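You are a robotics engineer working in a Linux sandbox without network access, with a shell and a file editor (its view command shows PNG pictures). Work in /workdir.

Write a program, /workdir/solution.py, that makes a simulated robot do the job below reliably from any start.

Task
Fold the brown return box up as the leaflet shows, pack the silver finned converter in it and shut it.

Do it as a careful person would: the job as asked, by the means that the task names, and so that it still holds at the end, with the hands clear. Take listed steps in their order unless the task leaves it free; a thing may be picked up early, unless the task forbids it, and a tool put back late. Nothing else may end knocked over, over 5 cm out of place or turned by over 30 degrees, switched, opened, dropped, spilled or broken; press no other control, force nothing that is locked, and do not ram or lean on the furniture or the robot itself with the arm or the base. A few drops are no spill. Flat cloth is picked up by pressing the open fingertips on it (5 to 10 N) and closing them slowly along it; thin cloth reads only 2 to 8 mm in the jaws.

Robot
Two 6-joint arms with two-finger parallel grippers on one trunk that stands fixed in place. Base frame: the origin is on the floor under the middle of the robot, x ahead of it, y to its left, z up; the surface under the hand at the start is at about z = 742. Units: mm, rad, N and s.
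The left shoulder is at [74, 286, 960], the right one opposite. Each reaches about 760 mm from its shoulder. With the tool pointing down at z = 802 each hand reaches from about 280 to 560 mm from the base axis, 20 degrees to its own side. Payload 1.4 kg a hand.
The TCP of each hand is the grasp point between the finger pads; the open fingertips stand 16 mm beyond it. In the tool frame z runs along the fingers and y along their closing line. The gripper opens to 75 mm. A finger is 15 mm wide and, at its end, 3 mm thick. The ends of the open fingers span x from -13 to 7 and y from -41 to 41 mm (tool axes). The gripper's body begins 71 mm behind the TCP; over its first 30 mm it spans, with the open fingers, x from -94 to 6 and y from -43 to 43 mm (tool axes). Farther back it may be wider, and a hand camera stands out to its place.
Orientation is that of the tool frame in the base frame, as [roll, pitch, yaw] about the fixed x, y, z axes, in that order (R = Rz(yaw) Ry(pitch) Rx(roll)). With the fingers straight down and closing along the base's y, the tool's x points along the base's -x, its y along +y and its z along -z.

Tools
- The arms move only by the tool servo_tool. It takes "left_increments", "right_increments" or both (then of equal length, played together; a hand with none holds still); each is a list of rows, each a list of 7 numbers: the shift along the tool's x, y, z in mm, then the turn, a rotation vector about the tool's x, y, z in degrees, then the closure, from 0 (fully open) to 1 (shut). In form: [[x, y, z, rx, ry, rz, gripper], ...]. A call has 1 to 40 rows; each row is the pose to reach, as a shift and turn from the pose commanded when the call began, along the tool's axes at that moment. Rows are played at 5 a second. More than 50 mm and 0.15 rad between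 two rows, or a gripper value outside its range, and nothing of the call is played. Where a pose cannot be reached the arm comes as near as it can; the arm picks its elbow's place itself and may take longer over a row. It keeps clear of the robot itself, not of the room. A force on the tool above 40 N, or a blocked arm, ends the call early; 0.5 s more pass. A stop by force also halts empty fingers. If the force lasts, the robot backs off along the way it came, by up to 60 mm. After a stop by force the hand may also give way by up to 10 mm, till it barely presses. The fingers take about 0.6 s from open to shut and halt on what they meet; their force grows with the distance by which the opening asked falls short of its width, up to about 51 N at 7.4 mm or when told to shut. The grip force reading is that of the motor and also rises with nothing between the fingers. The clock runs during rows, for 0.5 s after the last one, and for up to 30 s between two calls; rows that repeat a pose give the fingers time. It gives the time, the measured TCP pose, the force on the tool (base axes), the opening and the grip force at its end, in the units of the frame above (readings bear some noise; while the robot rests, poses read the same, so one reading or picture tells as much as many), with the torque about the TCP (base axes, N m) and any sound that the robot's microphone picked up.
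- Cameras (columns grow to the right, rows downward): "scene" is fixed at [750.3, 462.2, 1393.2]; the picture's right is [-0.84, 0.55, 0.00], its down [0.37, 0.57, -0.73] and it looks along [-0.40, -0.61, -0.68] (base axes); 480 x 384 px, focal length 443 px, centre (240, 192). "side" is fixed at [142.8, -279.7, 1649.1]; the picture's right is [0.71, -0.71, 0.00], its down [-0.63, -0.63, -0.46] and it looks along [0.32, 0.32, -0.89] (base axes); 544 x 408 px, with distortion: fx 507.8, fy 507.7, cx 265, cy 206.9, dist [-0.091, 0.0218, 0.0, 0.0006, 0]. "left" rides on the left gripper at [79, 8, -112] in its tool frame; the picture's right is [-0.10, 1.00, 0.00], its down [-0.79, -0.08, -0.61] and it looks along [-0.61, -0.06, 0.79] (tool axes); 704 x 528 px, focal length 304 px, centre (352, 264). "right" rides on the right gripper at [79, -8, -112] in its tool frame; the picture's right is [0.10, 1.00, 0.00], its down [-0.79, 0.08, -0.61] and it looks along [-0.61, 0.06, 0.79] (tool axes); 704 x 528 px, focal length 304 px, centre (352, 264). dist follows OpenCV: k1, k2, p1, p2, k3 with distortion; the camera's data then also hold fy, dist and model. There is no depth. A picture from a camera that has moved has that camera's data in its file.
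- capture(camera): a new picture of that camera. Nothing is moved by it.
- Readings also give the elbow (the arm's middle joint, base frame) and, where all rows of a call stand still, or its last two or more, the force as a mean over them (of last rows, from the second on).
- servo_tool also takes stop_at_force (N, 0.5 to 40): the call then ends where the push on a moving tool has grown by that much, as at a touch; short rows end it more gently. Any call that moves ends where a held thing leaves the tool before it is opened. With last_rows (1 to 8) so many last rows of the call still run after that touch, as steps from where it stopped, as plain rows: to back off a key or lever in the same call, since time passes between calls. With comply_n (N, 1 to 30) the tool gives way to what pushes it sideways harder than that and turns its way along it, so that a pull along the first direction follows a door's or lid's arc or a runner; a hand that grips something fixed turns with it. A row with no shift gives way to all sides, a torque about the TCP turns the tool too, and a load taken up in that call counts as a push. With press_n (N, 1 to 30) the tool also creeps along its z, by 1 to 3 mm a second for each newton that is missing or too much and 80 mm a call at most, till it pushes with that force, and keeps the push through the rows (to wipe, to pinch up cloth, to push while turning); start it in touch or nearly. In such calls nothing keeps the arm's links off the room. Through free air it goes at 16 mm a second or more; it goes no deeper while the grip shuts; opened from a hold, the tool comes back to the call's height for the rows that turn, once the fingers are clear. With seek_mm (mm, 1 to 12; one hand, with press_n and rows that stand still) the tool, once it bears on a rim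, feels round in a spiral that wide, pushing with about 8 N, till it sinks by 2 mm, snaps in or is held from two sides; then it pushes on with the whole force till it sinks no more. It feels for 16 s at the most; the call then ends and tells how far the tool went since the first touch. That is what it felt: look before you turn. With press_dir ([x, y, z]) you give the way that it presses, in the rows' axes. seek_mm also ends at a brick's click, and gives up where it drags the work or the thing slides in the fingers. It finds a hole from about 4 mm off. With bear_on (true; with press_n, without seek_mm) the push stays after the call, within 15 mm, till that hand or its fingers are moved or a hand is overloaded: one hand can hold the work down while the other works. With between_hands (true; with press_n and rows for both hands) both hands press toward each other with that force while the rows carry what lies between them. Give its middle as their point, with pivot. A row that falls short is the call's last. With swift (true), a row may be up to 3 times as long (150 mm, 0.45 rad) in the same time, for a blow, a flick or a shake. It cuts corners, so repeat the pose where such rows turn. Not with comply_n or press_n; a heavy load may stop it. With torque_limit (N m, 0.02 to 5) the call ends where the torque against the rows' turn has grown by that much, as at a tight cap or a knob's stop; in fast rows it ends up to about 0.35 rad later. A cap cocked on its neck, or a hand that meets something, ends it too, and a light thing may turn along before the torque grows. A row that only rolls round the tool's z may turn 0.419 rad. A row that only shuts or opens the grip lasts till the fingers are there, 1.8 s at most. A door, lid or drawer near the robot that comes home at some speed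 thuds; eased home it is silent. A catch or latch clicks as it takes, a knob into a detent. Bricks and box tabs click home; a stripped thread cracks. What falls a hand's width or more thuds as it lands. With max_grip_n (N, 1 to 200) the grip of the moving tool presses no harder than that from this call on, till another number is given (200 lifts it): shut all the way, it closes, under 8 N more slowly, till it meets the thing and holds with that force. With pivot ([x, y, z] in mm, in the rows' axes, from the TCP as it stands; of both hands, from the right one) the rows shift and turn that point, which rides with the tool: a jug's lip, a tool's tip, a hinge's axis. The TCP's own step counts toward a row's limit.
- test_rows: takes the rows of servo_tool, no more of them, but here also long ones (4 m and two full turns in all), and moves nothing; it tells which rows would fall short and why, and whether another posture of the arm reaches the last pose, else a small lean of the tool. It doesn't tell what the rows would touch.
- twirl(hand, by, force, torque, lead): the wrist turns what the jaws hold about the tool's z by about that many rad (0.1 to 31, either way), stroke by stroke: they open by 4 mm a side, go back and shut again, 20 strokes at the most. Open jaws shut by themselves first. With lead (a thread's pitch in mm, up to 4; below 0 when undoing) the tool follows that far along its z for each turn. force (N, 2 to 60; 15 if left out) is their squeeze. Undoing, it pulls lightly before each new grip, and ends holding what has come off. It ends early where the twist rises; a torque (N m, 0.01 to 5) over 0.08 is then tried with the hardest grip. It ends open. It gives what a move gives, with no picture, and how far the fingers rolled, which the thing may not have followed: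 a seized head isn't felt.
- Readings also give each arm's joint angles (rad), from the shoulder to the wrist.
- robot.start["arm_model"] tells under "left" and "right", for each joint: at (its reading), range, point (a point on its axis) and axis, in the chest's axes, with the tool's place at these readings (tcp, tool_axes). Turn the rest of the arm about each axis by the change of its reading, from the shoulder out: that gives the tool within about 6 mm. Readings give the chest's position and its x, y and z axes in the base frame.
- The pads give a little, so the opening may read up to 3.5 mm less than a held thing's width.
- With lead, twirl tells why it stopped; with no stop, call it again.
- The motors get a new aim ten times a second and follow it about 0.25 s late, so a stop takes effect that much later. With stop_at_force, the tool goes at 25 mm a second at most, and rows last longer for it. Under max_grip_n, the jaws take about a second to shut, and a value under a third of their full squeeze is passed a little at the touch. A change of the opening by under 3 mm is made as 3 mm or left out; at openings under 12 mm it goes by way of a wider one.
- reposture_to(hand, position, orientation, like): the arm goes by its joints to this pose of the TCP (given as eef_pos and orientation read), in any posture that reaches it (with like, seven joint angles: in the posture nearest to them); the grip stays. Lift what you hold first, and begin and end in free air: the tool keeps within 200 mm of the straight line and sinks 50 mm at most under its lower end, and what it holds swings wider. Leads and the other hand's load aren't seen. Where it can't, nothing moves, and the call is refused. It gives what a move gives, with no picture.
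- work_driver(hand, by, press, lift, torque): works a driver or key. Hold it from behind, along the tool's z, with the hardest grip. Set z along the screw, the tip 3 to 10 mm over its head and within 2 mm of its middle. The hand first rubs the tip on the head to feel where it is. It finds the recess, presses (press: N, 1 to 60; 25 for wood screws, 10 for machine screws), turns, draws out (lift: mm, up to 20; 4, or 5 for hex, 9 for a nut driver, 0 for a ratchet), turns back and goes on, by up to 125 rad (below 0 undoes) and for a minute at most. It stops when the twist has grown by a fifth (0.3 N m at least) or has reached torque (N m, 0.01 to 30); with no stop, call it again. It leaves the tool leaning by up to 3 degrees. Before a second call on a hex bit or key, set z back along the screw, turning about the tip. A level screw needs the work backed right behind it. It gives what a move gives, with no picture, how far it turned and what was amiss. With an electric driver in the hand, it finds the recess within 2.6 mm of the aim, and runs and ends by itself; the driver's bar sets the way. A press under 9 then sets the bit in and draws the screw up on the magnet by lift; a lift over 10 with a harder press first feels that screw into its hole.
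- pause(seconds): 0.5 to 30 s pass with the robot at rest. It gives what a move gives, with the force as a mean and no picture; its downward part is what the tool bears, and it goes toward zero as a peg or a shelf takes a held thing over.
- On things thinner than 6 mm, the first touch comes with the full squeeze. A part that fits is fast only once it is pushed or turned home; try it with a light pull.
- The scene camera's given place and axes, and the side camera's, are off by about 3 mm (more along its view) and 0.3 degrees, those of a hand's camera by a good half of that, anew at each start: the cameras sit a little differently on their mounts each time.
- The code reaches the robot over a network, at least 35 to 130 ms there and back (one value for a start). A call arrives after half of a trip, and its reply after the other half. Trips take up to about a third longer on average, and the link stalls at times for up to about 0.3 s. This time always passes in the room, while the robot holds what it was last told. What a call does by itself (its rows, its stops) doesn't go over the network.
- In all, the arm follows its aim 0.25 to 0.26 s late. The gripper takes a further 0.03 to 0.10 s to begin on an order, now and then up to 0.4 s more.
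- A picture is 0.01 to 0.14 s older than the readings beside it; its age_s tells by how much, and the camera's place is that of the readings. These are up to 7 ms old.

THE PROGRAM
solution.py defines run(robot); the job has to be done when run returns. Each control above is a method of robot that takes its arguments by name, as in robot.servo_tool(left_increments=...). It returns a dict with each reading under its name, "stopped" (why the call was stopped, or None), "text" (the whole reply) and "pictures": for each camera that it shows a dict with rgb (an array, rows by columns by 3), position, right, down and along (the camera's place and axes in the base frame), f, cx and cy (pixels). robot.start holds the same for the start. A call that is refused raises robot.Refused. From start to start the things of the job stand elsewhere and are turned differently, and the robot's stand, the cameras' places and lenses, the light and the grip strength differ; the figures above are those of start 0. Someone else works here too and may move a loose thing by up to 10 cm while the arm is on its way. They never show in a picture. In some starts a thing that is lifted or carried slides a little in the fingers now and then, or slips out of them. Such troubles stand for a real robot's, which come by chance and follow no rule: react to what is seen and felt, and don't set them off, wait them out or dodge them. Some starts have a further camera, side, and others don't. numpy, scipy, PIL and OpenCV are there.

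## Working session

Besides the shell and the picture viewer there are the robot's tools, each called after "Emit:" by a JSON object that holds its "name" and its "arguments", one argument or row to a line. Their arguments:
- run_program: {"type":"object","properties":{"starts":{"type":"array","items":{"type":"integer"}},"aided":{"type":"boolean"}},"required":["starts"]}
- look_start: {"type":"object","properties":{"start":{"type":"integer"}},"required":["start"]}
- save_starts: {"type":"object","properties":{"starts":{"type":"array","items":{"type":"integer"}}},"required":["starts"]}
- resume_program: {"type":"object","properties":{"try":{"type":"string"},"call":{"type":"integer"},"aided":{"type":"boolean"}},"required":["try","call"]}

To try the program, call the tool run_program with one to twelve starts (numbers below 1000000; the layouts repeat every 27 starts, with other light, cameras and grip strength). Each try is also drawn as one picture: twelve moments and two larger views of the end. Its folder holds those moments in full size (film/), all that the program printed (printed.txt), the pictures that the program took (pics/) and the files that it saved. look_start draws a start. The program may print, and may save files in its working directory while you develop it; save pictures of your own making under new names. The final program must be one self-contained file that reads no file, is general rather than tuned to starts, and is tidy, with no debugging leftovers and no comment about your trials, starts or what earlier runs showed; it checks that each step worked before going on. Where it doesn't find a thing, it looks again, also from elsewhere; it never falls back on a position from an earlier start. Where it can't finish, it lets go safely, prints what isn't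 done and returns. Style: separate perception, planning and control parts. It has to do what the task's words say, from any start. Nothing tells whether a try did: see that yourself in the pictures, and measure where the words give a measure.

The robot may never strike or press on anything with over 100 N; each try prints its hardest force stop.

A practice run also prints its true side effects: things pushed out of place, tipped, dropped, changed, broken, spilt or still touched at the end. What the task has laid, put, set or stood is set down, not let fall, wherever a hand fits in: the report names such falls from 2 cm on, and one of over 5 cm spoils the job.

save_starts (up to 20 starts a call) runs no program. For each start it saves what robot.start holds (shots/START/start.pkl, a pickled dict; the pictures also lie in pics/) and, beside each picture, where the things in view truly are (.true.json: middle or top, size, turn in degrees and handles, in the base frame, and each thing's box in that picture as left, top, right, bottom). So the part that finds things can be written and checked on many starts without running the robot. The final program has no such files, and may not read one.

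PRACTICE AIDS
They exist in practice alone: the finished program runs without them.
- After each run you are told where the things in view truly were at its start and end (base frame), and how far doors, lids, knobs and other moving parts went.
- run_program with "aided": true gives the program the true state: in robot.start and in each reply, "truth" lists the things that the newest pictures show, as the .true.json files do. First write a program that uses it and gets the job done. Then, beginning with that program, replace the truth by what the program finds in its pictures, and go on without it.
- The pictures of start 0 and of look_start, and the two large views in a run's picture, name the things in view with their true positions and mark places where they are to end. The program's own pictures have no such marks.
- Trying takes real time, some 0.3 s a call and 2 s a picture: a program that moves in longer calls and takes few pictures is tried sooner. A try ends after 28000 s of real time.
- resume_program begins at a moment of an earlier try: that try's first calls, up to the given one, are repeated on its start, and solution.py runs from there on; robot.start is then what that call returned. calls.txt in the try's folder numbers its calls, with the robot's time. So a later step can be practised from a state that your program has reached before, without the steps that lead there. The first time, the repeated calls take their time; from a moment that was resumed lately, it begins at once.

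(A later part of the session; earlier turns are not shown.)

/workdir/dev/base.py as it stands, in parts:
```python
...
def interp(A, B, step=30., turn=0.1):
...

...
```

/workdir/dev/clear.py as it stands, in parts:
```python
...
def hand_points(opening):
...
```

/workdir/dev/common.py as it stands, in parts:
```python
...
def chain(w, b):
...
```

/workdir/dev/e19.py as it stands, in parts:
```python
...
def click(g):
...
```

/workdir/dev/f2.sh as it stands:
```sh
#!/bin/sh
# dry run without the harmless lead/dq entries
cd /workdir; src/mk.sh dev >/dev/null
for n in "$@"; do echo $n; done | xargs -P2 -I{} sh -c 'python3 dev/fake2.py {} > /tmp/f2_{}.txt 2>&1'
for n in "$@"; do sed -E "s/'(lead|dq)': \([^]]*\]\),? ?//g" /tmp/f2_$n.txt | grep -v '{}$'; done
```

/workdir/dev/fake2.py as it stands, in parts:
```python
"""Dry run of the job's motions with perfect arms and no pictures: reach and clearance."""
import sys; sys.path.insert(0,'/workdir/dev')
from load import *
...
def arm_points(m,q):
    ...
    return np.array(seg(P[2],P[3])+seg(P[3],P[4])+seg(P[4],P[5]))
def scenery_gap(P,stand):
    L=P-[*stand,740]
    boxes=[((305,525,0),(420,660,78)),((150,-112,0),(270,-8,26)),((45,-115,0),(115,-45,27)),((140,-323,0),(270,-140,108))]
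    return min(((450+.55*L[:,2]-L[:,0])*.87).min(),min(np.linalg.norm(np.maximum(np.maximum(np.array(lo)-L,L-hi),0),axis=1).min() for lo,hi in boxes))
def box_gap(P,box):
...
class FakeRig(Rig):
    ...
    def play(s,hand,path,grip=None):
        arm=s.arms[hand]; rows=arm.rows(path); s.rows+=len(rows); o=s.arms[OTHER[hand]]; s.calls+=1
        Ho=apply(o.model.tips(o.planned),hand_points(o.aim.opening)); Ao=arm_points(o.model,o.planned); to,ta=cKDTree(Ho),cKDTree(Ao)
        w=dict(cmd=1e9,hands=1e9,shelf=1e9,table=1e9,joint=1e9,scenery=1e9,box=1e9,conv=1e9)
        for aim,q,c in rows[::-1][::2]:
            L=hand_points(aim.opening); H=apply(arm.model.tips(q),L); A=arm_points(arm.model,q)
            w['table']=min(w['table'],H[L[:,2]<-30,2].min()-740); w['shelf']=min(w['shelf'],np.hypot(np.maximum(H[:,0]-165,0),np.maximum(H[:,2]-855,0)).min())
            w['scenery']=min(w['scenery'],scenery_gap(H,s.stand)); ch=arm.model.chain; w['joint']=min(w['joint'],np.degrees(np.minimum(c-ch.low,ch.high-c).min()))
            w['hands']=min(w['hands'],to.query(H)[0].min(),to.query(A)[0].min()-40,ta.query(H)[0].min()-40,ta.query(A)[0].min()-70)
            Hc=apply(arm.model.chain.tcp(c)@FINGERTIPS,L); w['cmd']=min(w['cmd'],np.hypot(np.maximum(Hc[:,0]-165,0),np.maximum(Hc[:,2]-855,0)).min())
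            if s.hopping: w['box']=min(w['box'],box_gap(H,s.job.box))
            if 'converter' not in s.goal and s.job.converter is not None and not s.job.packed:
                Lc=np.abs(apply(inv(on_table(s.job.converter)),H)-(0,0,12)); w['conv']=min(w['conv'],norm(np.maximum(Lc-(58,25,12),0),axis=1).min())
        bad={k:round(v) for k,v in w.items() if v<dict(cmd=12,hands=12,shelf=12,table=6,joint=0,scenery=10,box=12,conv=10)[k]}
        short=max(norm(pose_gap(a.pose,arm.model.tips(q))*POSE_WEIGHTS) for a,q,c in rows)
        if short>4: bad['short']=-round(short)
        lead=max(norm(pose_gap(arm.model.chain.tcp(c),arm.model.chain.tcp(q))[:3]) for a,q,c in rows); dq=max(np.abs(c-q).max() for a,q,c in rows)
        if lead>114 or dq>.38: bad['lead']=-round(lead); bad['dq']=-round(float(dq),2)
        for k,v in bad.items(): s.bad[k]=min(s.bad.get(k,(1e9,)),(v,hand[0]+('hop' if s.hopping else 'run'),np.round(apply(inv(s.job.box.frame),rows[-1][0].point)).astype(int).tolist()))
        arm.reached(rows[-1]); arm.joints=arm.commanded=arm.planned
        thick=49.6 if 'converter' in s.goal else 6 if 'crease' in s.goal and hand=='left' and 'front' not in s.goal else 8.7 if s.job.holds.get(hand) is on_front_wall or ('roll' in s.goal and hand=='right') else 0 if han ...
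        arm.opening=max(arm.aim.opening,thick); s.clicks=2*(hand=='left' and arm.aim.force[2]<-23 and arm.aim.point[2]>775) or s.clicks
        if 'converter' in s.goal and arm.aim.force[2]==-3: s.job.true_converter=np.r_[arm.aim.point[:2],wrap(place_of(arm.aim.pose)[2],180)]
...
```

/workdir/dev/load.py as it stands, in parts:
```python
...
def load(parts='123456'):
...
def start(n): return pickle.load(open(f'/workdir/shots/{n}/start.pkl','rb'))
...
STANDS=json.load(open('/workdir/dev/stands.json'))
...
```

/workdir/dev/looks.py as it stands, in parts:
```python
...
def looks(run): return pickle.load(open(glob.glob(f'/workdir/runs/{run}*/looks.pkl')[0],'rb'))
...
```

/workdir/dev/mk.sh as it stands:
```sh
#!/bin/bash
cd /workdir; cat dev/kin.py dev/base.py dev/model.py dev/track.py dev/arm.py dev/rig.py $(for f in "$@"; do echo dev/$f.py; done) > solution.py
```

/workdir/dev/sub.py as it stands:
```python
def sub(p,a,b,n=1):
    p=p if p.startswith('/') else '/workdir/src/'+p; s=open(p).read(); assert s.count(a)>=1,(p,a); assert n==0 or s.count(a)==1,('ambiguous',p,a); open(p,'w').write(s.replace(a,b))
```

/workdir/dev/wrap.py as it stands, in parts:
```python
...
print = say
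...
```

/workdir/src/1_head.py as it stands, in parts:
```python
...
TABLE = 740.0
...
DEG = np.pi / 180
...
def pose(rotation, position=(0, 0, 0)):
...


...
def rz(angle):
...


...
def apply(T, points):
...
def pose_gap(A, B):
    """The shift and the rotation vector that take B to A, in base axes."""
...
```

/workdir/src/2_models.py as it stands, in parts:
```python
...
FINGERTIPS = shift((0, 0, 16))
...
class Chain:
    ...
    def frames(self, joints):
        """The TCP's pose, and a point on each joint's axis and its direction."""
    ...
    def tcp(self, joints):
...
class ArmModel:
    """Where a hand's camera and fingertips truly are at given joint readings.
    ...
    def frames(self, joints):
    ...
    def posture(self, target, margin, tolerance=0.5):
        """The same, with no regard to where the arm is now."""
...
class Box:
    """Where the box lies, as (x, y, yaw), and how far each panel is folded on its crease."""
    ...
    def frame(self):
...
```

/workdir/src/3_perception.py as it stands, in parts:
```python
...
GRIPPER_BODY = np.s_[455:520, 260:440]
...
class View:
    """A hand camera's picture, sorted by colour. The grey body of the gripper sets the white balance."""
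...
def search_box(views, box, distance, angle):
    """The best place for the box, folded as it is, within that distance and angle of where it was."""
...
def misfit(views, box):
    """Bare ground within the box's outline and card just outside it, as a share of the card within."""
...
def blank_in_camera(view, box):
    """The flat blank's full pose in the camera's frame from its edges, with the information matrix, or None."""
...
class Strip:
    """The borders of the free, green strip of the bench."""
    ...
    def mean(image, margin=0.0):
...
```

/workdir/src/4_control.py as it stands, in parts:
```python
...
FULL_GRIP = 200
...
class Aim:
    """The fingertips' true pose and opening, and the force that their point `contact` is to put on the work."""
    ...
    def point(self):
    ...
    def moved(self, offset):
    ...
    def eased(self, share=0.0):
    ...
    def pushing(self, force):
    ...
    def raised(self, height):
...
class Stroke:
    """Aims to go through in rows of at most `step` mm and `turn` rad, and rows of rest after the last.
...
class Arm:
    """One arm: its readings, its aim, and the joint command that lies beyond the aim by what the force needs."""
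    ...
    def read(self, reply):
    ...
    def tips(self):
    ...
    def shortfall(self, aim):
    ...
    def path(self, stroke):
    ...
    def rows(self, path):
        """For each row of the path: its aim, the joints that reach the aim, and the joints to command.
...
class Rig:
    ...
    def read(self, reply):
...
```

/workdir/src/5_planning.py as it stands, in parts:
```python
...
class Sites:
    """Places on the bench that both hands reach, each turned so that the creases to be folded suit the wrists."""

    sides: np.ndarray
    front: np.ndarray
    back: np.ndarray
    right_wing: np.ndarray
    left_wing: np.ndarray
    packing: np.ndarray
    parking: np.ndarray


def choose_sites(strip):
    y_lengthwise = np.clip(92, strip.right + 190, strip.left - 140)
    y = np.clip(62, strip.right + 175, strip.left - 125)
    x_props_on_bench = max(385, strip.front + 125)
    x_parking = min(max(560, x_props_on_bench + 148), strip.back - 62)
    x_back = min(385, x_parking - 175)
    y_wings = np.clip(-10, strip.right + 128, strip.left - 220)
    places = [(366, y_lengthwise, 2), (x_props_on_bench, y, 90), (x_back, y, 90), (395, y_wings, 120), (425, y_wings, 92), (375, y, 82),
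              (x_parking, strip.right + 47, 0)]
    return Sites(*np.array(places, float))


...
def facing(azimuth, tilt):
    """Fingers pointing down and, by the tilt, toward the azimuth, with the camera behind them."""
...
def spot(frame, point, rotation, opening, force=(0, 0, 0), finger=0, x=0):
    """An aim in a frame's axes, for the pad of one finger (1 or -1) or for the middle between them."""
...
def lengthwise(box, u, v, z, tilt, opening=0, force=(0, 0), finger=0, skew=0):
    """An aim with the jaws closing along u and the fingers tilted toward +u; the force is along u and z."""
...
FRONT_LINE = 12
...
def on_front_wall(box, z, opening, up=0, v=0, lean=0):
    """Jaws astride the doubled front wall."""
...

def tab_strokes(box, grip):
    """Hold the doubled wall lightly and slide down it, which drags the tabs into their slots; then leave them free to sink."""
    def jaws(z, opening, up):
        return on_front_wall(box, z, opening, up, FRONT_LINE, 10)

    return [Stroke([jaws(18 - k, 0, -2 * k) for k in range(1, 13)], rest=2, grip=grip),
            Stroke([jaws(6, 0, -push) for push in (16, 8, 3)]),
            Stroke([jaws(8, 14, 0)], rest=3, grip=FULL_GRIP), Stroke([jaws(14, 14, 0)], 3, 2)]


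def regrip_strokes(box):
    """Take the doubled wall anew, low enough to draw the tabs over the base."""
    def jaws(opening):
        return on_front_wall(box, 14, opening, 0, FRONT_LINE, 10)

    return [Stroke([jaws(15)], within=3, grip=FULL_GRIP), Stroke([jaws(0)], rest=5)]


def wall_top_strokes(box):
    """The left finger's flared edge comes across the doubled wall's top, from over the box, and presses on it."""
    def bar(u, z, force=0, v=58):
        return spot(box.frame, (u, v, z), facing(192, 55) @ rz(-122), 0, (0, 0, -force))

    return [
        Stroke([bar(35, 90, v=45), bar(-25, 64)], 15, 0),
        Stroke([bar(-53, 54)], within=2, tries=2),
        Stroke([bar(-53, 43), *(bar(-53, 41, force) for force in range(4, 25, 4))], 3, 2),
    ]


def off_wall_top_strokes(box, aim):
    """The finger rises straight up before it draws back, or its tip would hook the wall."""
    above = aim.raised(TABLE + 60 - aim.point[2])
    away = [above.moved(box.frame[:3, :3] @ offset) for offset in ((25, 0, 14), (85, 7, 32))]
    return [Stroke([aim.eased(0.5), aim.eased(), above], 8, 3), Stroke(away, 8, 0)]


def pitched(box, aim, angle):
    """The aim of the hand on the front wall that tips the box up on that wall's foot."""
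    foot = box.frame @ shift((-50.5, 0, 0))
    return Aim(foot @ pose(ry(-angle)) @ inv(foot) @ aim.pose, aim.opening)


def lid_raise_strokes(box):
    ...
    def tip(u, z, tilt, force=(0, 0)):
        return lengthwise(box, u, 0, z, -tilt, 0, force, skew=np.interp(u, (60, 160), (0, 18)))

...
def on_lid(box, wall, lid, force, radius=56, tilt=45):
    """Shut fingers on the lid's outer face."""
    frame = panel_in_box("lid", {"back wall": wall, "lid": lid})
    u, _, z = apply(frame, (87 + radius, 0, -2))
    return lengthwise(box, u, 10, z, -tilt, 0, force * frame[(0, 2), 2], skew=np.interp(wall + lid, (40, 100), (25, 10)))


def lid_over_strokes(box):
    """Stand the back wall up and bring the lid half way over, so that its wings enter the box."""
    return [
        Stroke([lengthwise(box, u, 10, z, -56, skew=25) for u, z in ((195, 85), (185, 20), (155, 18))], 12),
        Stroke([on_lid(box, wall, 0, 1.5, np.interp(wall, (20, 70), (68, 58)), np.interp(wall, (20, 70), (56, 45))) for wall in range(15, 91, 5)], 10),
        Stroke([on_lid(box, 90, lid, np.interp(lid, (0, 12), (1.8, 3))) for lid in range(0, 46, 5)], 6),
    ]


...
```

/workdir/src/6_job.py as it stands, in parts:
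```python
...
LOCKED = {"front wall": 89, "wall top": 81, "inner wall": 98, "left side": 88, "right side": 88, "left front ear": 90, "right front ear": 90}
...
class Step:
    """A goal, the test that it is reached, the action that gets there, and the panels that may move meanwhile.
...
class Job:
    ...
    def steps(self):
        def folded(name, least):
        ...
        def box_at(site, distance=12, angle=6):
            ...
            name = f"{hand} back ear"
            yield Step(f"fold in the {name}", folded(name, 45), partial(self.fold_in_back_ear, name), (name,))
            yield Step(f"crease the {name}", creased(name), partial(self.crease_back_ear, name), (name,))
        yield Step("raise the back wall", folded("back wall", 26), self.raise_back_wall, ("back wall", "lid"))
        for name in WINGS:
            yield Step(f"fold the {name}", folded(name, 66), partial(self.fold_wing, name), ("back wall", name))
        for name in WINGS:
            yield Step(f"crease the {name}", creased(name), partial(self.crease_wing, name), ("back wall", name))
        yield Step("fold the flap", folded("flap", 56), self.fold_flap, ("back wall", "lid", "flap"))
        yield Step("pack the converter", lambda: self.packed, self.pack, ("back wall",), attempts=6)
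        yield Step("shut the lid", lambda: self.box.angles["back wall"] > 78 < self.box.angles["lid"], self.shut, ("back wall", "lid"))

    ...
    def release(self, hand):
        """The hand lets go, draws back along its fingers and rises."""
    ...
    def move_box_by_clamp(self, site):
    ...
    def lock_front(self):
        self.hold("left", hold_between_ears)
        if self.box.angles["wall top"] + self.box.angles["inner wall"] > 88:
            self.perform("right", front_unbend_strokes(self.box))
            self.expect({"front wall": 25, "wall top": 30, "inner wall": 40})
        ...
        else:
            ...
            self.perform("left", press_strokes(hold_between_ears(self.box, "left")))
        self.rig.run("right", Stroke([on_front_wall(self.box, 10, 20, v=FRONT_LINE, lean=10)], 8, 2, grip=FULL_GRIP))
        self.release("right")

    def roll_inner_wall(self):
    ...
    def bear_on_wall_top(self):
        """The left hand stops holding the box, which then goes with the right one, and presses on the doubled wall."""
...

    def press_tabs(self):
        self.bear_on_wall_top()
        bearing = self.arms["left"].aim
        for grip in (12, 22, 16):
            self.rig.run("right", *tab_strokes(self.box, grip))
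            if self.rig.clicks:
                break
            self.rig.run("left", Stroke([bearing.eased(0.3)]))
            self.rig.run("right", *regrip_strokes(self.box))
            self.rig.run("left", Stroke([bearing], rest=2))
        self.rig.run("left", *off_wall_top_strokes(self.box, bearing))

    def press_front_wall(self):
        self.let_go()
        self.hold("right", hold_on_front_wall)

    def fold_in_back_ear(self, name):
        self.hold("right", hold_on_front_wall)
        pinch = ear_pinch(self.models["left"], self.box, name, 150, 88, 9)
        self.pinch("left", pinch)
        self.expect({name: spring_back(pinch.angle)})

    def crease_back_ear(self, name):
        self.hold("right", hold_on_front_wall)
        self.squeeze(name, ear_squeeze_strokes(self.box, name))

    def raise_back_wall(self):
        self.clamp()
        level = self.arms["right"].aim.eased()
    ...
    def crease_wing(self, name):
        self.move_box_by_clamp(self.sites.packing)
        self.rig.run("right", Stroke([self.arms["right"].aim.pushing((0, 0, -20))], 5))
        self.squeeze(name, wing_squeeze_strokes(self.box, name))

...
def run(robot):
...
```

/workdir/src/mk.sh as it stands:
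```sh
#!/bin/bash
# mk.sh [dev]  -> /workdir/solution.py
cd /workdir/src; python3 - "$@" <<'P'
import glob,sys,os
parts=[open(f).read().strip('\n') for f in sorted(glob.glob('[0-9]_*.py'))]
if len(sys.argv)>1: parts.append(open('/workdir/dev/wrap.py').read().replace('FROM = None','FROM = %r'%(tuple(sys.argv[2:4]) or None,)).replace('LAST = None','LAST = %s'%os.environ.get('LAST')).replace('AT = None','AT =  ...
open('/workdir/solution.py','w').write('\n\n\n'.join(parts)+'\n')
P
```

View /workdir/v/a.png

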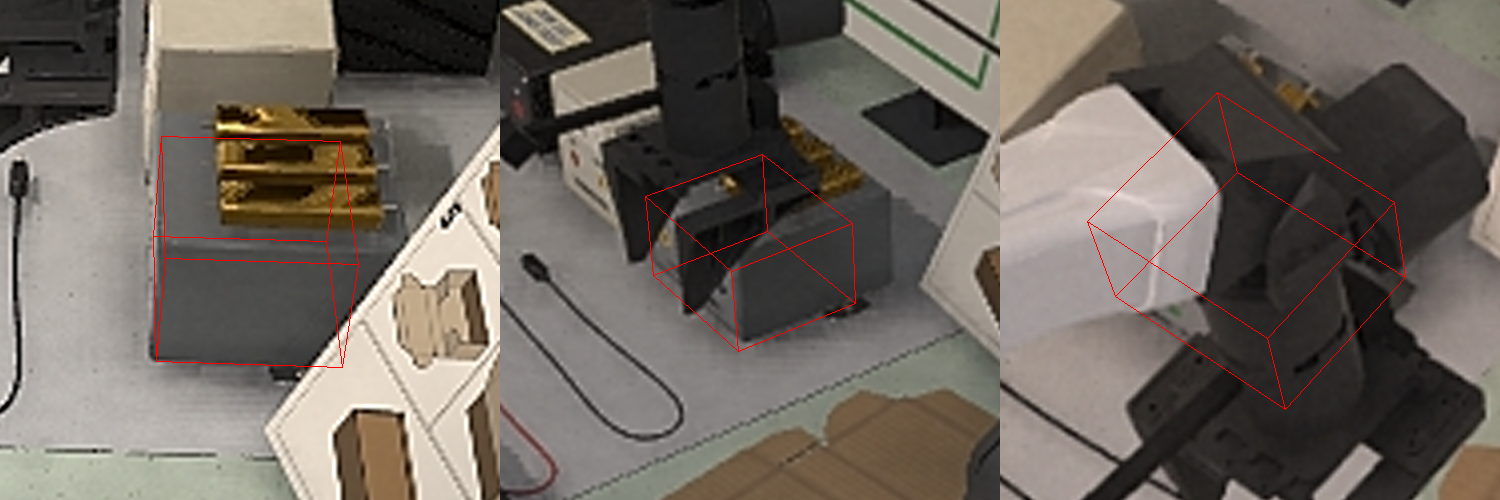

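```bash
cd /workdir; python3 - <<'E'
import sys; sys.path.insert(0,'/workdir/dev')
from sub import sub
F='/workdir/dev/fake2.py'
sub(F,"boxes=[((305,525,0),(420,660,78)),","boxes=[((305,525,0),(455,660,89)),((340,540,0),(440,655,106)),((300,690,0),(450,820,130)),")
sub(F,"def scenery_gap","""def wrist_points(m,q):
    T,P,A=m.chain.frames(q+m.errors[:6]); off=P[4]-P[5]; a=A[4]*np.sign(off@A[4])
    return np.array([P[4]+a*t for t in (-38,-20,0,15,30,42)]+[P[3]+(P[4]-P[3])*t for t in (0,.5)])
def scenery_gap""")
sub(F,"w=dict(cmd=1e9,","w=dict(wrist=1e9,wshelf=1e9,cmd=1e9,")
sub(F,"            w['hands']=min(","            W=wrist_points(arm.model,q); w['wrist']=min(w['wrist'],scenery_gap(W,s.stand)-31); w['wshelf']=min(w['wshelf'],np.hypot(np.maximum(W[:,0]-165,0),np.maximum(W[:,2]-855,0)).min()-31)\n            w['hands']=min(")
sub(F,"v<dict(cmd=12,","v<dict(wrist=25,wshelf=20,cmd=12,")
E
dev/f2.sh 10 8 4 26 3 23 0 1 2 6 25 | grep -v "'short'.*\]), *}$" | cut -c1-200
```

```text
start 10 [150, -150]
   !! roll the inner wall in and i {'short': (-4, 'rrun', [-46, 4, 105])}
   !! raise the back wall {'wrist': (-2, 'lrun', [171, 0, 46])}
   !! fold the left wing {'box': (8, 'lhop', [148, 114, 107])}
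   !! shut the lid {'scenery': (5, 'lhop', [195, 10, 85]), 'wrist': (-3, 'lrun', [155, 10, 18])}
start 8 [150, -150]
   !! roll the inner wall in and i {'short': (-4, 'rrun', [-46, 4, 105])}
   !! raise the back wall {'wrist': (-2, 'lrun', [171, 0, 46])}
   !! fold the left wing {'box': (8, 'lhop', [148, 114, 107])}
   !! shut the lid {'scenery': (5, 'lhop', [195, 10, 85]), 'wrist': (-3, 'lrun', [155, 10, 18])}
start 4 [150, -100]
   !! turn the box crosswise {'short': (-7, 'lrun', [119, -21, 72])}
   !! roll the inner wall in and i {'short': (-8, 'rrun', [-46, 4, 105])}
   !! raise the back wall {'wrist': (-2, 'lrun', [171, 0, 46])}
   !! fold the left wing {'box': (12, 'lhop', [148, 114, 107])}
   !! shut the lid {'wrist': (-4, 'lrun', [155, 10, 18])}
start 26 [150, -50]
   !! roll the inner wall in and i {'short': (-28, 'rrun', [-46, 4, 105])}
   !! draw the box within reach {'short': (-15, 'rrun', [-46, 0, 52])}
   !! raise the back wall {'wrist': (-2, 'lrun', [171, 0, 46])}
   !! shut the lid {'wrist': (-18, 'lrun', [155, 10, 18])}
start 3 [200, -150]
   !! roll the inner wall in and i {'short': (-4, 'rrun', [-46, 4, 105])}
   !! raise the back wall {'wrist': (23, 'lrun', [171, 0, 46])}
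   !! fold the left wing {'box': (8, 'lhop', [148, 114, 107])}
   !! shut the lid {'wrist': (19, 'lrun', [155, 10, 18])}
start 23 [200, -100]
   !! turn the box crosswise {'short': (-7, 'lrun', [119, -21, 72])}
   !! roll the inner wall in and i {'short': (-8, 'rrun', [-46, 4, 105])}
   !! raise the back wall {'wrist': (23, 'lrun', [171, 0, 46])}
   !! fold the left wing {'box': (12, 'lhop', [148, 114, 107])}
   !! shut the lid {'wrist': (17, 'lrun', [155, 10, 18])}
start 0 [200, -250]
   !! raise the back wall {'wrist': (12, 'lrun', [171, 0, 46])}
   !! fold the left wing {'box': (5, 'lhop', [148, 114, 107])}
   !! shut the lid {'wrist': (5, 'lrun', [155, 10, 18])}
start 1 [200, -200]
   !! roll the inner wall in and i {'short': (-4, 'rrun', [-46, 4, 105])}
   !! raise the back wall {'wrist': (17, 'lrun', [171, 0, 46])}
   !! fold the left wing {'box': (8, 'lhop', [148, 114, 107])}
   !! shut the lid {'wrist': (19, 'lrun', [155, 10, 18])}
start 2 [250, -150]
   !! roll the inner wall in and i {'short': (-4, 'rrun', [-46, 4, 105])}
   !! fold the left wing {'box': (8, 'lhop', [148, 114, 107])}
start 6 [300, -100]
   !! draw the box within reach {'short': (-5, 'rhop', [-46, 0, 85])}
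   !! fold the left wing {'box': (12, 'lhop', [148, 114, 107])}
   !! pack the converter {'scenery': (8, 'rrun', [-98, -223, 5])}
start 25 [250, -200]
   !! roll the inner wall in and i {'short': (-4, 'rrun', [-46, 4, 105])}
   !! fold the left wing {'box': (8, 'lhop', [148, 114, 107])}
```

```bash
cd /workdir; cat > /tmp/g.py <<'E'
import sys; sys.argv=sys.argv[:1]; exec(open('/workdir/dev/fake2.py').read())
m=ArmModel(start(10),'left')
stands=sorted({tuple(v) for v in STANDS.values()})
def test(site,pts,tilt,skew,v):
    w=dict(wrist=999,hand=999,shelf=999,joint=999,table=999)
    for e,y in stands:
        box=Box(getattr(choose_sites(Strip(e,e+450,y,y+435)),site))
        for u,z in pts:
            a=lengthwise(box,u,v,z,-tilt,skew=skew); q=m.posture(a.pose,0.0)
            if q is None: return None
            W=wrist_points(m,q); L=hand_points(0); H=apply(a.pose,L)
            w['wrist']=min(w['wrist'],scenery_gap(W,(e,y))-31); w['hand']=min(w['hand'],scenery_gap(H,(e,y)))
            sh=lambda P:np.hypot(np.maximum(P[:,0]-165,0),np.maximum(P[:,2]-855,0)).min()
            w['shelf']=min(w['shelf'],sh(H),sh(W)-31); w['joint']=min(w['joint'],np.degrees(np.minimum(q-m.chain.low,m.chain.high-q).min())); w['table']=min(w['table'],H[L[:,2]<-30,2].min()-740)
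    return {k:round(x) for k,x in w.items()}
for site,pts,v in (('back',[(235,90),(232,18),(208,17),(183,15),(171,46)],0),('packing',[(215,85),(212,12),(185,12),(155,14),(150,40)],10)):
    for tilt in (45,50,56):
        for skew in (18,25,32,39,46):
            print(site,tilt,skew,test(site,pts,tilt,skew,v))
E
python3 /tmp/g.py
```

```text
back 45 18 {'wrist': 8, 'hand': 19, 'shelf': 63, 'joint': 32, 'table': 32}
back 45 25 {'wrist': 27, 'hand': 24, 'shelf': 54, 'joint': 40, 'table': 32}
back 45 32 {'wrist': 47, 'hand': 28, 'shelf': 46, 'joint': 36, 'table': 32}
back 45 39 {'wrist': 65, 'hand': 36, 'shelf': 41, 'joint': 30, 'table': 32}
back 45 46 {'wrist': 83, 'hand': 47, 'shelf': 39, 'joint': 25, 'table': 32}
back 50 18 {'wrist': 4, 'hand': 19, 'shelf': 61, 'joint': 29, 'table': 29}
back 50 25 {'wrist': 23, 'hand': 24, 'shelf': 50, 'joint': 38, 'table': 29}
back 50 32 {'wrist': 43, 'hand': 30, 'shelf': 42, 'joint': 35, 'table': 29}
back 50 39 {'wrist': 64, 'hand': 40, 'shelf': 37, 'joint': 28, 'table': 29}
back 50 46 {'wrist': 84, 'hand': 51, 'shelf': 33, 'joint': 23, 'table': 29}
back 56 18 {'wrist': -2, 'hand': 19, 'shelf': 58, 'joint': 25, 'table': 21}
back 56 25 {'wrist': 18, 'hand': 24, 'shelf': 47, 'joint': 32, 'table': 21}
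back 56 32 {'wrist': 40, 'hand': 33, 'shelf': 38, 'joint': 32, 'table': 21}
back 56 39 {'wrist': 63, 'hand': 44, 'shelf': 32, 'joint': 27, 'table': 21}
back 56 46 {'wrist': 86, 'hand': 55, 'shelf': 28, 'joint': 20, 'table': 21}
packing 45 18 {'wrist': -18, 'hand': 0, 'shelf': 100, 'joint': 27, 'table': 29}
packing 45 25 {'wrist': -4, 'hand': 0, 'shelf': 88, 'joint': 35, 'table': 29}
packing 45 32 {'wrist': 14, 'hand': 3, 'shelf': 78, 'joint': 43, 'table': 29}
packing 45 39 {'wrist': 27, 'hand': 10, 'shelf': 71, 'joint': 40, 'table': 29}
packing 45 46 {'wrist': 42, 'hand': 17, 'shelf': 66, 'joint': 34, 'table': 29}
packing 50 18 {'wrist': -25, 'hand': 0, 'shelf': 98, 'joint': 24, 'table': 26}
packing 50 25 {'wrist': -10, 'hand': 0, 'shelf': 85, 'joint': 33, 'table': 26}
packing 50 32 {'wrist': 0, 'hand': 3, 'shelf': 75, 'joint': 38, 'table': 26}
packing 50 39 {'wrist': 17, 'hand': 10, 'shelf': 66, 'joint': 38, 'table': 26}
packing 50 46 {'wrist': 36, 'hand': 16, 'shelf': 60, 'joint': 32, 'table': 26}
packing 56 18 {'wrist': -31, 'hand': 0, 'shelf': 97, 'joint': 18, 'table': 18}
packing 56 25 {'wrist': -31, 'hand': 0, 'shelf': 83, 'joint': 29, 'table': 18}
packing 56 32 {'wrist': -15, 'hand': 3, 'shelf': 72, 'joint': 32, 'table': 18}
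packing 56 39 {'wrist': 8, 'hand': 10, 'shelf': 63, 'joint': 32, 'table': 18}
packing 56 46 {'wrist': 31, 'hand': 16, 'shelf': 56, 'joint': 30, 'table': 18}
```

```bash
cd /workdir; python3 - <<'E'
import sys; sys.path.insert(0,'/workdir/dev')
from sub import sub
P='5_planning.py'; J='6_job.py'
sub(P,"    packing: np.ndarray\n","    creasing: np.ndarray\n    packing: np.ndarray\n")
sub(P,"""(425, y_wings, 92), (375, y, 82),
              (x_parking, strip.right + 47, 0)]""","""(425, y_wings, 92),
              (375, y, 82), (372, max(40, strip.right + 175), 92), (x_parking, strip.right + 47, 0)]""")
sub(J,"        self.move_box_by_clamp(self.sites.packing)\n","        self.move_box_by_clamp(self.sites.creasing)\n")
sub(J,'''        yield Step("fold the flap"''','''        yield Step("set the box down for packing", box_at("packing", 16, 8), lambda: self.move_box_by_clamp(self.sites.packing))
        yield Step("fold the flap"''')
sub(P,"skew=np.interp(u, (60, 160), (0, 18)))","skew=np.interp(u, (60, 160), (0, 34)))")
sub(P,"skew=np.interp(wall + lid, (40, 100), (25, 10)))","skew=np.interp(wall + lid, (30, 100), (36, 10)))")
sub(P,"Stroke([lengthwise(box, u, 10, z, -56, skew=25) for u, z in ((195, 85), (185, 20), (155, 18))], 12),",
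      "Stroke([lengthwise(box, u, 10, z, -56, skew=36) for u, z in ((214, 100), (208, 14), (155, 14))], 12),")
E
dev/f2.sh 10 4 26 3 23 0 1 2 6 25 | grep -v "'short'.*\]), *}$" | grep -v "roll the inner\|left wing {'box" | cut -c1-200
```

```text
start 10 [150, -150]
   !! fold the flap {'conv': (5, 'rrun', [-35, -10, 40]), }
start 4 [150, -100]
   !! turn the box crosswise {'short': (-7, 'lrun', [119, -21, 72])}
   !! fold the flap {'conv': (7, 'rrun', [-35, -10, 40]), }
start 26 [150, -50]
   !! draw the box within reach {'short': (-15, 'rrun', [-46, 0, 52])}
start 3 [200, -150]
start 23 [200, -100]
   !! turn the box crosswise {'short': (-7, 'lrun', [119, -21, 72])}
start 0 [200, -250]
start 1 [200, -200]
start 2 [250, -150]
start 6 [300, -100]
   !! draw the box within reach {'short': (-5, 'rhop', [-46, 0, 85])}
   !! pack the converter {'scenery': (8, 'rrun', [-135, -206, 5])}
start 25 [250, -200]
```

```bash
cd /workdir; python3 - <<'E'
import sys; sys.path.insert(0,'/workdir/dev')
from sub import sub
P='5_planning.py'
sub(P,"(372, max(40, strip.right + 175), 92)","(x_back - 8, max(50, strip.right + 175), 89)")
E
dev/f2.sh 10 4 26 3 0 6 | grep -v "'short'.*\]), *}$" | grep -v "roll the inner\|left wing {'box" | cut -c1-200
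cat > /tmp/g.py <<'E'
import sys; sys.argv=sys.argv[:1]; exec(open('/workdir/dev/fake2.py').read())
S=start(10); m=ArmModel(S,'left'); mr=ArmModel(S,'right')
stands=sorted({tuple(v) for v in STANDS.values()})
sites=sorted({tuple(choose_sites(Strip(e,e+450,y,y+435)).front) for e,y in stands}); print(sites)
arm=Arm(S,'left')
sh=lambda P:np.hypot(np.maximum(P[:,0]-165,0),np.maximum(P[:,2]-855,0)).min()
def test(az,tilt,roll,u,v,force=20):
    w=dict(hands=999,shelf=999,cmd=999,joint=999,box=999,cmdwrist=999,lead=0)
    for site in sites:
        box=Box(np.array(site)).folded(dict(LOCKED,**{'left back ear':-52,'right back ear':-52}))
        R=on_front_wall(box,14,10,0,12,10); qr=mr.posture(R.pose,0.0,45); Hr=apply(mr.tips(qr),hand_points(10)); t=cKDTree(Hr); Ar=arm_points(mr,qr)
        a=spot(box.frame,(u,v,41),facing(az,tilt)@rz(roll),0,(0,0,-force)); q=m.posture(a.pose,0.03)
        if q is None: return None
        L=hand_points(0); H=apply(a.pose,L); W=wrist_points(m,q)
        arm.planned=arm.commanded=q; c=arm.rows([a])[-1][2]; Hc=apply(m.chain.tcp(c)@FINGERTIPS,L)
        w['hands']=min(w['hands'],t.query(H)[0].min(),t.query(H+(0,0,14))[0].min()); w['shelf']=min(w['shelf'],sh(H),sh(W)-31); w['cmd']=min(w['cmd'],sh(Hc),sh(wrist_points(m,c))-31)
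        w['joint']=min(w['joint'],np.degrees(np.minimum(c-m.chain.low,m.chain.high-c).min())); w['box']=min(w['box'],box_gap(H[L[:,2]<-35],box))
        w['cmdwrist']=min(w['cmdwrist'],cKDTree(Ar).query(Hc)[0].min()); w['lead']=max(w['lead'],norm(pose_gap(m.chain.tcp(c),m.chain.tcp(q))[:3]))
    Rm=facing(az,tilt)@rz(roll); n=Rm@np.array([0,np.sign(-Rm[2,1])*np.cos(8.5*DEG),np.sin(8.5*DEG)])
    return {k:round(x) for k,x in w.items()}, np.round(n,2).tolist()
print('now',test(192,55,-122,-53,58,24))
for az in (185,195,205,215):
    for tilt in (62,70,76):
        for roll in (-90,-98):
            print(az,tilt,roll,test(az,tilt,roll,-55,58))
E
python3 /tmp/g.py
```

```text
start 10 [150, -150]
start 4 [150, -100]
   !! turn the box crosswise {'short': (-7, 'lrun', [119, -21, 72])}
start 26 [150, -50]
   !! draw the box within reach {'short': (-15, 'rrun', [-46, 0, 52])}
start 3 [200, -150]
start 0 [200, -250]
start 6 [300, -100]
   !! draw the box within reach {'short': (-5, 'rhop', [-46, 0, 85])}
   !! pack the converter {'scenery': (8, 'rrun', [-98, -223, 5])}
[(np.float64(385.0), np.float64(60.0), np.float64(90.0)), (np.float64(385.0), np.float64(62.0), np.float64(90.0)), (np.float64(385.0), np.float64(75.0), np.float64(90.0)), (np.float64(385.0), np.float64(125.0), np.float64(90.0)), (np.float64(425.0), np.float64(75.0), np.float64(90.0))]
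now ({'hands': 15, 'shelf': 53, 'cmd': 18, 'joint': 29, 'box': 4, 'cmdwrist': 177, 'lead': 117}, [0.24, 0.59, -0.77])
185 62 -90 ({'hands': 1, 'shelf': 48, 'cmd': 13, 'joint': 37, 'box': 9, 'cmdwrist': 136, 'lead': 99}, [0.33, 0.03, -0.94])
185 62 -98 ({'hands': 1, 'shelf': 46, 'cmd': 15, 'joint': 37, 'box': 2, 'cmdwrist': 148, 'lead': 99}, [0.32, 0.17, -0.93])
185 70 -90 ({'hands': 1, 'shelf': 47, 'cmd': 15, 'joint': 36, 'box': 8, 'cmdwrist': 145, 'lead': 92}, [0.2, 0.02, -0.98])
185 70 -98 ({'hands': 2, 'shelf': 45, 'cmd': 17, 'joint': 36, 'box': 2, 'cmdwrist': 156, 'lead': 92}, [0.18, 0.15, -0.97])
185 76 -90 ({'hands': 1, 'shelf': 47, 'cmd': 16, 'joint': 30, 'box': 8, 'cmdwrist': 149, 'lead': 83}, [0.1, 0.01, -1.0])
185 76 -98 ({'hands': 8, 'shelf': 45, 'cmd': 19, 'joint': 29, 'box': 0, 'cmdwrist': 159, 'lead': 83}, [0.08, 0.15, -0.99])
195 62 -90 ({'hands': 3, 'shelf': 26, 'cmd': 0, 'joint': 27, 'box': 1, 'cmdwrist': 157, 'lead': 110}, [0.32, 0.09, -0.94])
195 62 -98 ({'hands': 5, 'shelf': 26, 'cmd': 0, 'joint': 27, 'box': 1, 'cmdwrist': 167, 'lead': 110}, [0.28, 0.22, -0.93])
195 70 -90 ({'hands': 7, 'shelf': 25, 'cmd': 0, 'joint': 27, 'box': 0, 'cmdwrist': 163, 'lead': 102}, [0.19, 0.05, -0.98])
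195 70 -98 ({'hands': 10, 'shelf': 24, 'cmd': 0, 'joint': 27, 'box': 0, 'cmdwrist': 172, 'lead': 102}, [0.15, 0.18, -0.97])
195 76 -90 None
195 76 -98 None
205 62 -90 ({'hands': 9, 'shelf': 9, 'cmd': 0, 'joint': 19, 'box': 0, 'cmdwrist': 180, 'lead': 118}, [0.3, 0.14, -0.94])
205 62 -98 ({'hands': 12, 'shelf': 10, 'cmd': 0, 'joint': 19, 'box': 0, 'cmdwrist': 188, 'lead': 118}, [0.24, 0.26, -0.93])
205 70 -90 ({'hands': 19, 'shelf': 7, 'cmd': 0, 'joint': 20, 'box': 0, 'cmdwrist': 185, 'lead': 115}, [0.18, 0.08, -0.98])
205 70 -98 None
205 76 -90 None
205 76 -98 None
215 62 -90 ({'hands': 5, 'shelf': 0, 'cmd': 0, 'joint': 13, 'box': 0, 'cmdwrist': 194, 'lead': 118}, [0.27, 0.19, -0.94])
215 62 -98 ({'hands': 8, 'shelf': 0, 'cmd': 0, 'joint': 13, 'box': 0, 'cmdwrist': 204, 'lead': 118}, [0.19, 0.3, -0.93])
215 70 -90 None
215 70 -98 None
215 76 -90 None
215 76 -98 None
```

```bash
cd /workdir; cat > /tmp/e1.py <<'E'
import sys; sys.path.insert(0,'/workdir/dev')
from sub import sub
P='/workdir/src/5_planning.py'; J='/workdir/src/6_job.py'
s=open(P).read()
a=s.index('def tab_strokes'); b=s.index('def pitched')
s=s[:a]+'''def tab_strokes(box, grip):
    """Strokes that slide lightly down the doubled wall, which drags the tabs into their slots, and strokes that let it be."""
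    def jaws(z, opening, up):
        return on_front_wall(box, z, opening, up, FRONT_LINE, 10)

    slide = [Stroke([jaws(18 - k, 0, -2 * k) for k in range(1, 13)], rest=2, grip=grip), Stroke([jaws(6, 0, -push) for push in (16, 8, 3)])]
    return slide, [Stroke([jaws(8, 14, 0)], rest=3, grip=FULL_GRIP), Stroke([jaws(14, 14, 0)], 3, 2)]


def regrip_strokes(box):
    """Take the doubled wall anew, low enough to draw the tabs over the base."""
    def jaws(opening):
        return on_front_wall(box, 14, opening, 0, FRONT_LINE, 10)

    return [Stroke([jaws(15)], within=3, grip=FULL_GRIP), Stroke([jaws(0)], rest=5)]


def wall_top_strokes(box):
    """The left finger's flared edge comes across the doubled wall's top, from over the box, and presses on it."""
    def bar(u, z, force=0, v=58):
        return spot(box.frame, (u, v, z), facing(192, 55) @ rz(-122), 0, (0, 0, -force))

    return [
        Stroke([bar(35, 90, v=45), bar(-25, 64)], 15, 0),
        Stroke([bar(-52, 54)], within=2, tries=2),
        Stroke([bar(-52, 43), *(bar(-52, 41, force) for force in (4, 8, 11, 14))], 3, 2),
    ]


def off_wall_top_strokes(box, aim):
    """The finger rises straight up before it draws back, for its edge bites into the card."""
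    above = aim.raised(TABLE + 58 - aim.point[2])
    away = [above.moved(box.frame[:3, :3] @ offset) for offset in ((25, 0, 16), (85, 7, 34))]
    return [Stroke([aim.eased(0.5), aim.eased(), above], 8, 2), Stroke([above], within=4), Stroke(away, 8, 1)]


'''+s[b:]
open(P,'w').write(s)
s=open(J).read()
a=s.index('    def press_tabs'); b=s.index('    def press_front_wall')
s=s[:a]+'''    def press_tabs(self):
        """The left hand presses harder each time, till the tabs click."""
        self.bear_on_wall_top()
        bearing = self.arms["left"].aim
        for grip, share in ((12, 1), (22, 1.35), (16, 1.7)):
            slide, let_be = tab_strokes(self.box, grip)
            self.rig.run("left", Stroke([bearing.eased(share)]))
            for strokes in (slide, let_be):
                if not self.rig.clicks:
                    self.rig.run("right", *strokes)
            self.rig.run("left", Stroke([bearing.eased(0.4)]))
            if self.rig.clicks:
                break
            self.rig.run("right", *regrip_strokes(self.box))
        self.leave_wall_top(bearing.eased(0.4))

    def leave_wall_top(self, bearing):
        """The right hand holds the box down while the left comes off it. A finger that sticks in the card is worked loose."""
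        right = self.arms["right"]
        self.rig.run("right", Stroke([Aim(right.tips(), 0)], rest=3, grip=35), Stroke([Aim(right.tips(), 0).pushing((0, 0, -14))]))
        for twist_angle in (20, -20, 30):
            self.rig.run("left", *off_wall_top_strokes(self.box, bearing))
            if norm(right.shortfall(right.aim)) < 22:
                return
            twisted = replace(bearing, pose=bearing.pose @ pose(rz(twist_angle)), opening=16)
            self.rig.run("left", Stroke([bearing.raised(10), twisted.raised(10), bearing.raised(10)], 8))

'''+s[b:]
open(J,'w').write(s)
sub(J,'''        self.rig.run("right", Stroke([on_front_wall(self.box, 10, 20, v=FRONT_LINE, lean=10)], 8, 2, grip=FULL_GRIP))
        self.release("right")
''','''        self.release("right")
''')
sub('/workdir/dev/fake2.py',"arm.aim.force[2]<-23 and arm.aim.point[2]>775","arm.aim.force[2]<-18 and arm.aim.point[2]>775")
E
python3 /tmp/e1.py; dev/f2.sh 10 6 | cut -c1-200; cat dev/load.py; cat > /tmp/c.py <<'E'
import sys; sys.path.insert(0,'/workdir/dev')
from load import *
G=load(); globals().update(G)
L=pickle.load(open('/workdir/runs/073_start85/looks.pkl','rb'))[0]
box=Box(np.array([384,168,23.]))
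out=[]
for k,v in enumerate(L['views']):
    p=dict(v['picture']); p['rgb']=cv2.imdecode(np.frombuffer(p['rgb'],np.uint8),1)
    V=View(p,v['hand'],v['joints'],v['camera']); b=search_box([V],box,60,18); r=blank_in_camera(V,b)
    print(k,v['hand'],np.round(b.place),'ok' if r else '--','misfit %.2f'%misfit([V],b),'card',V.card.sum(),'mat',V.mat.sum(),'grey',np.round(np.float32(p['rgb'])[GRIPPER_BODY].mean((0,1)),1))
    if k in (6,10,30,34):
        m=np.zeros(p['rgb'].shape,np.uint8); m[V.card]=(0,120,255); m[V.mat]=(0,160,0); out.append(np.vstack([p['rgb'][...,::-1],m]))
cv2.imwrite('/workdir/v/a.png',cv2.resize(np.hstack(out),None,fx=.65,fy=.65))
E
python3 /tmp/c.py
```

```text
start 10 [150, -150]
   !! roll the inner wall in and i {'short': (-4, 'rrun', [-46, 4, 105])}
   !! fold the left wing {'box': (8, 'lhop', [148, 114, 107])}
start 6 [300, -100]
   !! roll the inner wall in and i {'short': (-25, 'rrun', [-51, 11, 105])}
   !! draw the box within reach {'short': (-5, 'rhop', [-46, 0, 85])}
   !! fold the left wing {'box': (12, 'lhop', [148, 114, 107])}
   !! pack the converter {'scenery': (8, 'rrun', [-98, -223, 5])}
import glob,json,pickle,os,numpy as np
def load(parts='123456'):
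    G={}
    exec(compile(''.join(open(f).read() for f in sorted(glob.glob('/workdir/src/[0-9]_*.py')) if os.path.basename(f)[0] in parts),'solution','exec'),G)
    return G
def start(n): return pickle.load(open(f'/workdir/shots/{n}/start.pkl','rb'))
def truth(n):
    T={}
    for f in sorted(glob.glob(f'/workdir/shots/{n}/pics/*.true.json')):
        t=json.load(open(f))
        for e in (t if isinstance(t,list) else t['things']): T[e['name']]=e
    return T
STANDS=json.load(open('/workdir/dev/stands.json'))
POSES=json.load(open('/workdir/dev/trueposes.json'))
0 left [373. 174.  23.] ok misfit 0.05 card 57624 mat 53025 grey [40.3 36.7 33. ]
1 right [391. 167.  20.] ok misfit 0.02 card 32331 mat 63832 grey [38.2 32.4 27.8]
2 left [373. 165.  26.] ok misfit 0.05 card 42012 mat 52648 grey [42.  38.1 34.1]
3 right [387. 168.  20.] ok misfit 0.01 card 35870 mat 77700 grey [38.3 32.3 27.7]
4 left [405. 195.  38.] -- misfit 0.11 card 29904 mat 55376 grey [28.1 25.1 21.3]
5 left [360. 171.  28.] ok misfit 0.01 card 83904 mat 54751 grey [38.  34.5 30.4]
6 left [367. 175.  28.] ok misfit 0.02 card 79991 mat 39609 grey [43.4 39.7 35.4]
7 left [390. 208.  35.] -- misfit 0.10 card 37052 mat 62725 grey [30.6 27.5 23.7]
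8 left [405. 231.  40.] -- misfit 0.29 card 9534 mat 55530 grey [25.3 22.6 19.1]
9 left [376. 176.  24.] ok misfit 0.09 card 68524 mat 88183 grey [34.2 30.9 27. ]
10 left [380. 175.  23.] ok misfit 0.04 card 87202 mat 101100 grey [39.8 36.1 31.8]
11 left [363. 185.  30.] ok misfit 0.08 card 87410 mat 55432 grey [32.1 28.9 25.3]
12 left [377. 178.  23.] ok misfit 0.01 card 88588 mat 77275 grey [36.3 32.8 29. ]
13 left [384. 181.  23.] ok misfit 0.05 card 65970 mat 96586 grey [30.  27.  23.6]
14 left [337. 176.  17.] ok misfit 0.11 card 52380 mat 51810 grey [29.1 26.1 22.7]
15 left [373. 178.  23.] ok misfit 0.03 card 74603 mat 89919 grey [34.1 30.9 27.4]
16 left [344. 195.  11.] -- misfit 0.11 card 61532 mat 54696 grey [29.3 26.4 23. ]
17 left [374. 175.  23.] ok misfit 0.05 card 57244 mat 90051 grey [35.1 31.8 28.3]
18 left [353. 192.  14.] ok misfit 0.07 card 46841 mat 55995 grey [24.3 21.8 18.8]
19 left [381. 179.  23.] ok misfit 0.04 card 64746 mat 101293 grey [39.4 36.  32.4]
20 left [380. 182.  23.] ok misfit 0.01 card 57100 mat 104947 grey [38.  34.8 31.2]
21 left [343. 156.  32.] ok misfit 0.06 card 54305 mat 34185 grey [26.1 23.8 21.2]
22 left [376. 184.  24.] ok misfit 0.05 card 79816 mat 66638 grey [37.7 34.7 31. ]
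23 left [373. 171.  23.] ok misfit 0.05 card 73385 mat 35022 grey [29.6 27.1 24. ]
24 right [456. 167.  29.] -- misfit 109.25 card 192 mat 10450 grey [23.4 19.  14.5]
25 right [428. 146.  18.] -- misfit 0.15 card 7286 mat 57614 grey [29.4 24.4 19.8]
26 right [384. 168.  20.] -- misfit 0.41 card 2483 mat 70166 grey [26.2 21.6 17.3]
27 right [384. 175.  20.] -- misfit 15.74 card 2403 mat 13165 grey [22.8 18.6 14.5]
28 right [396. 175.  20.] -- misfit 12.99 card 2945 mat 37637 grey [21.1 17.4 13.6]
29 right [387. 172.  20.] -- misfit 0.14 card 7718 mat 77198 grey [24.5 20.5 16.4]
30 right [387. 179.  22.] ok misfit 0.08 card 13528 mat 79106 grey [25.5 21.4 17.4]
31 right [384. 181.  18.] -- misfit 29.96 card 2121 mat 25944 grey [21.4 17.5 13.7]
32 right [390. 185.  22.] -- misfit 59.89 card 3462 mat 15964 grey [18.9 15.3 11.8]
33 right [384. 168.  20.] ok misfit 0.05 card 19017 mat 62742 grey [29.7 25.1 20.8]
34 right [381. 170.  20.] -- misfit 0.37 card 3901 mat 55746 grey [25.3 20.9 16.9]
35 right [381. 173.  20.] -- misfit 0.12 card 9576 mat 58550 grey [25.9 21.4 17.4]
36 right [387. 176.  18.] -- misfit 0.16 card 18632 mat 61164 grey [24.8 20.5 16.7]
37 right [384. 179.  20.] ok misfit 0.10 card 22326 mat 50471 grey [29.3 24.4 20.2]
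38 right [384. 184.  18.] -- misfit 2.53 card 14022 mat 37183 grey [24.8 20.4 16.3]
39 right [309. 140.  29.] -- misfit 13.88 card 8570 mat 37514 grey [24.5 20.  16.1]
40 right [391. 182.  23.] -- misfit 0.05 card 13814 mat 91512 grey [26.6 22.  18.2]
41 right [321. 148.  28.] -- misfit 5.92 card 5712 mat 43869 grey [23.  18.8 15.3]
42 right [391. 179.  18.] ok misfit 0.03 card 24441 mat 61786 grey [28.2 23.2 19.3]
43 right [383. 171.  20.] ok misfit 0.01 card 49986 mat 100504 grey [43.1 36.4 31.5]
44 right [388. 167.  20.] ok misfit 0.02 card 35253 mat 79157 grey [33.9 28.4 24.3]
45 left [370. 162.  24.] ok misfit 0.05 card 41153 mat 53513 grey [42.4 38.5 34.4]
```

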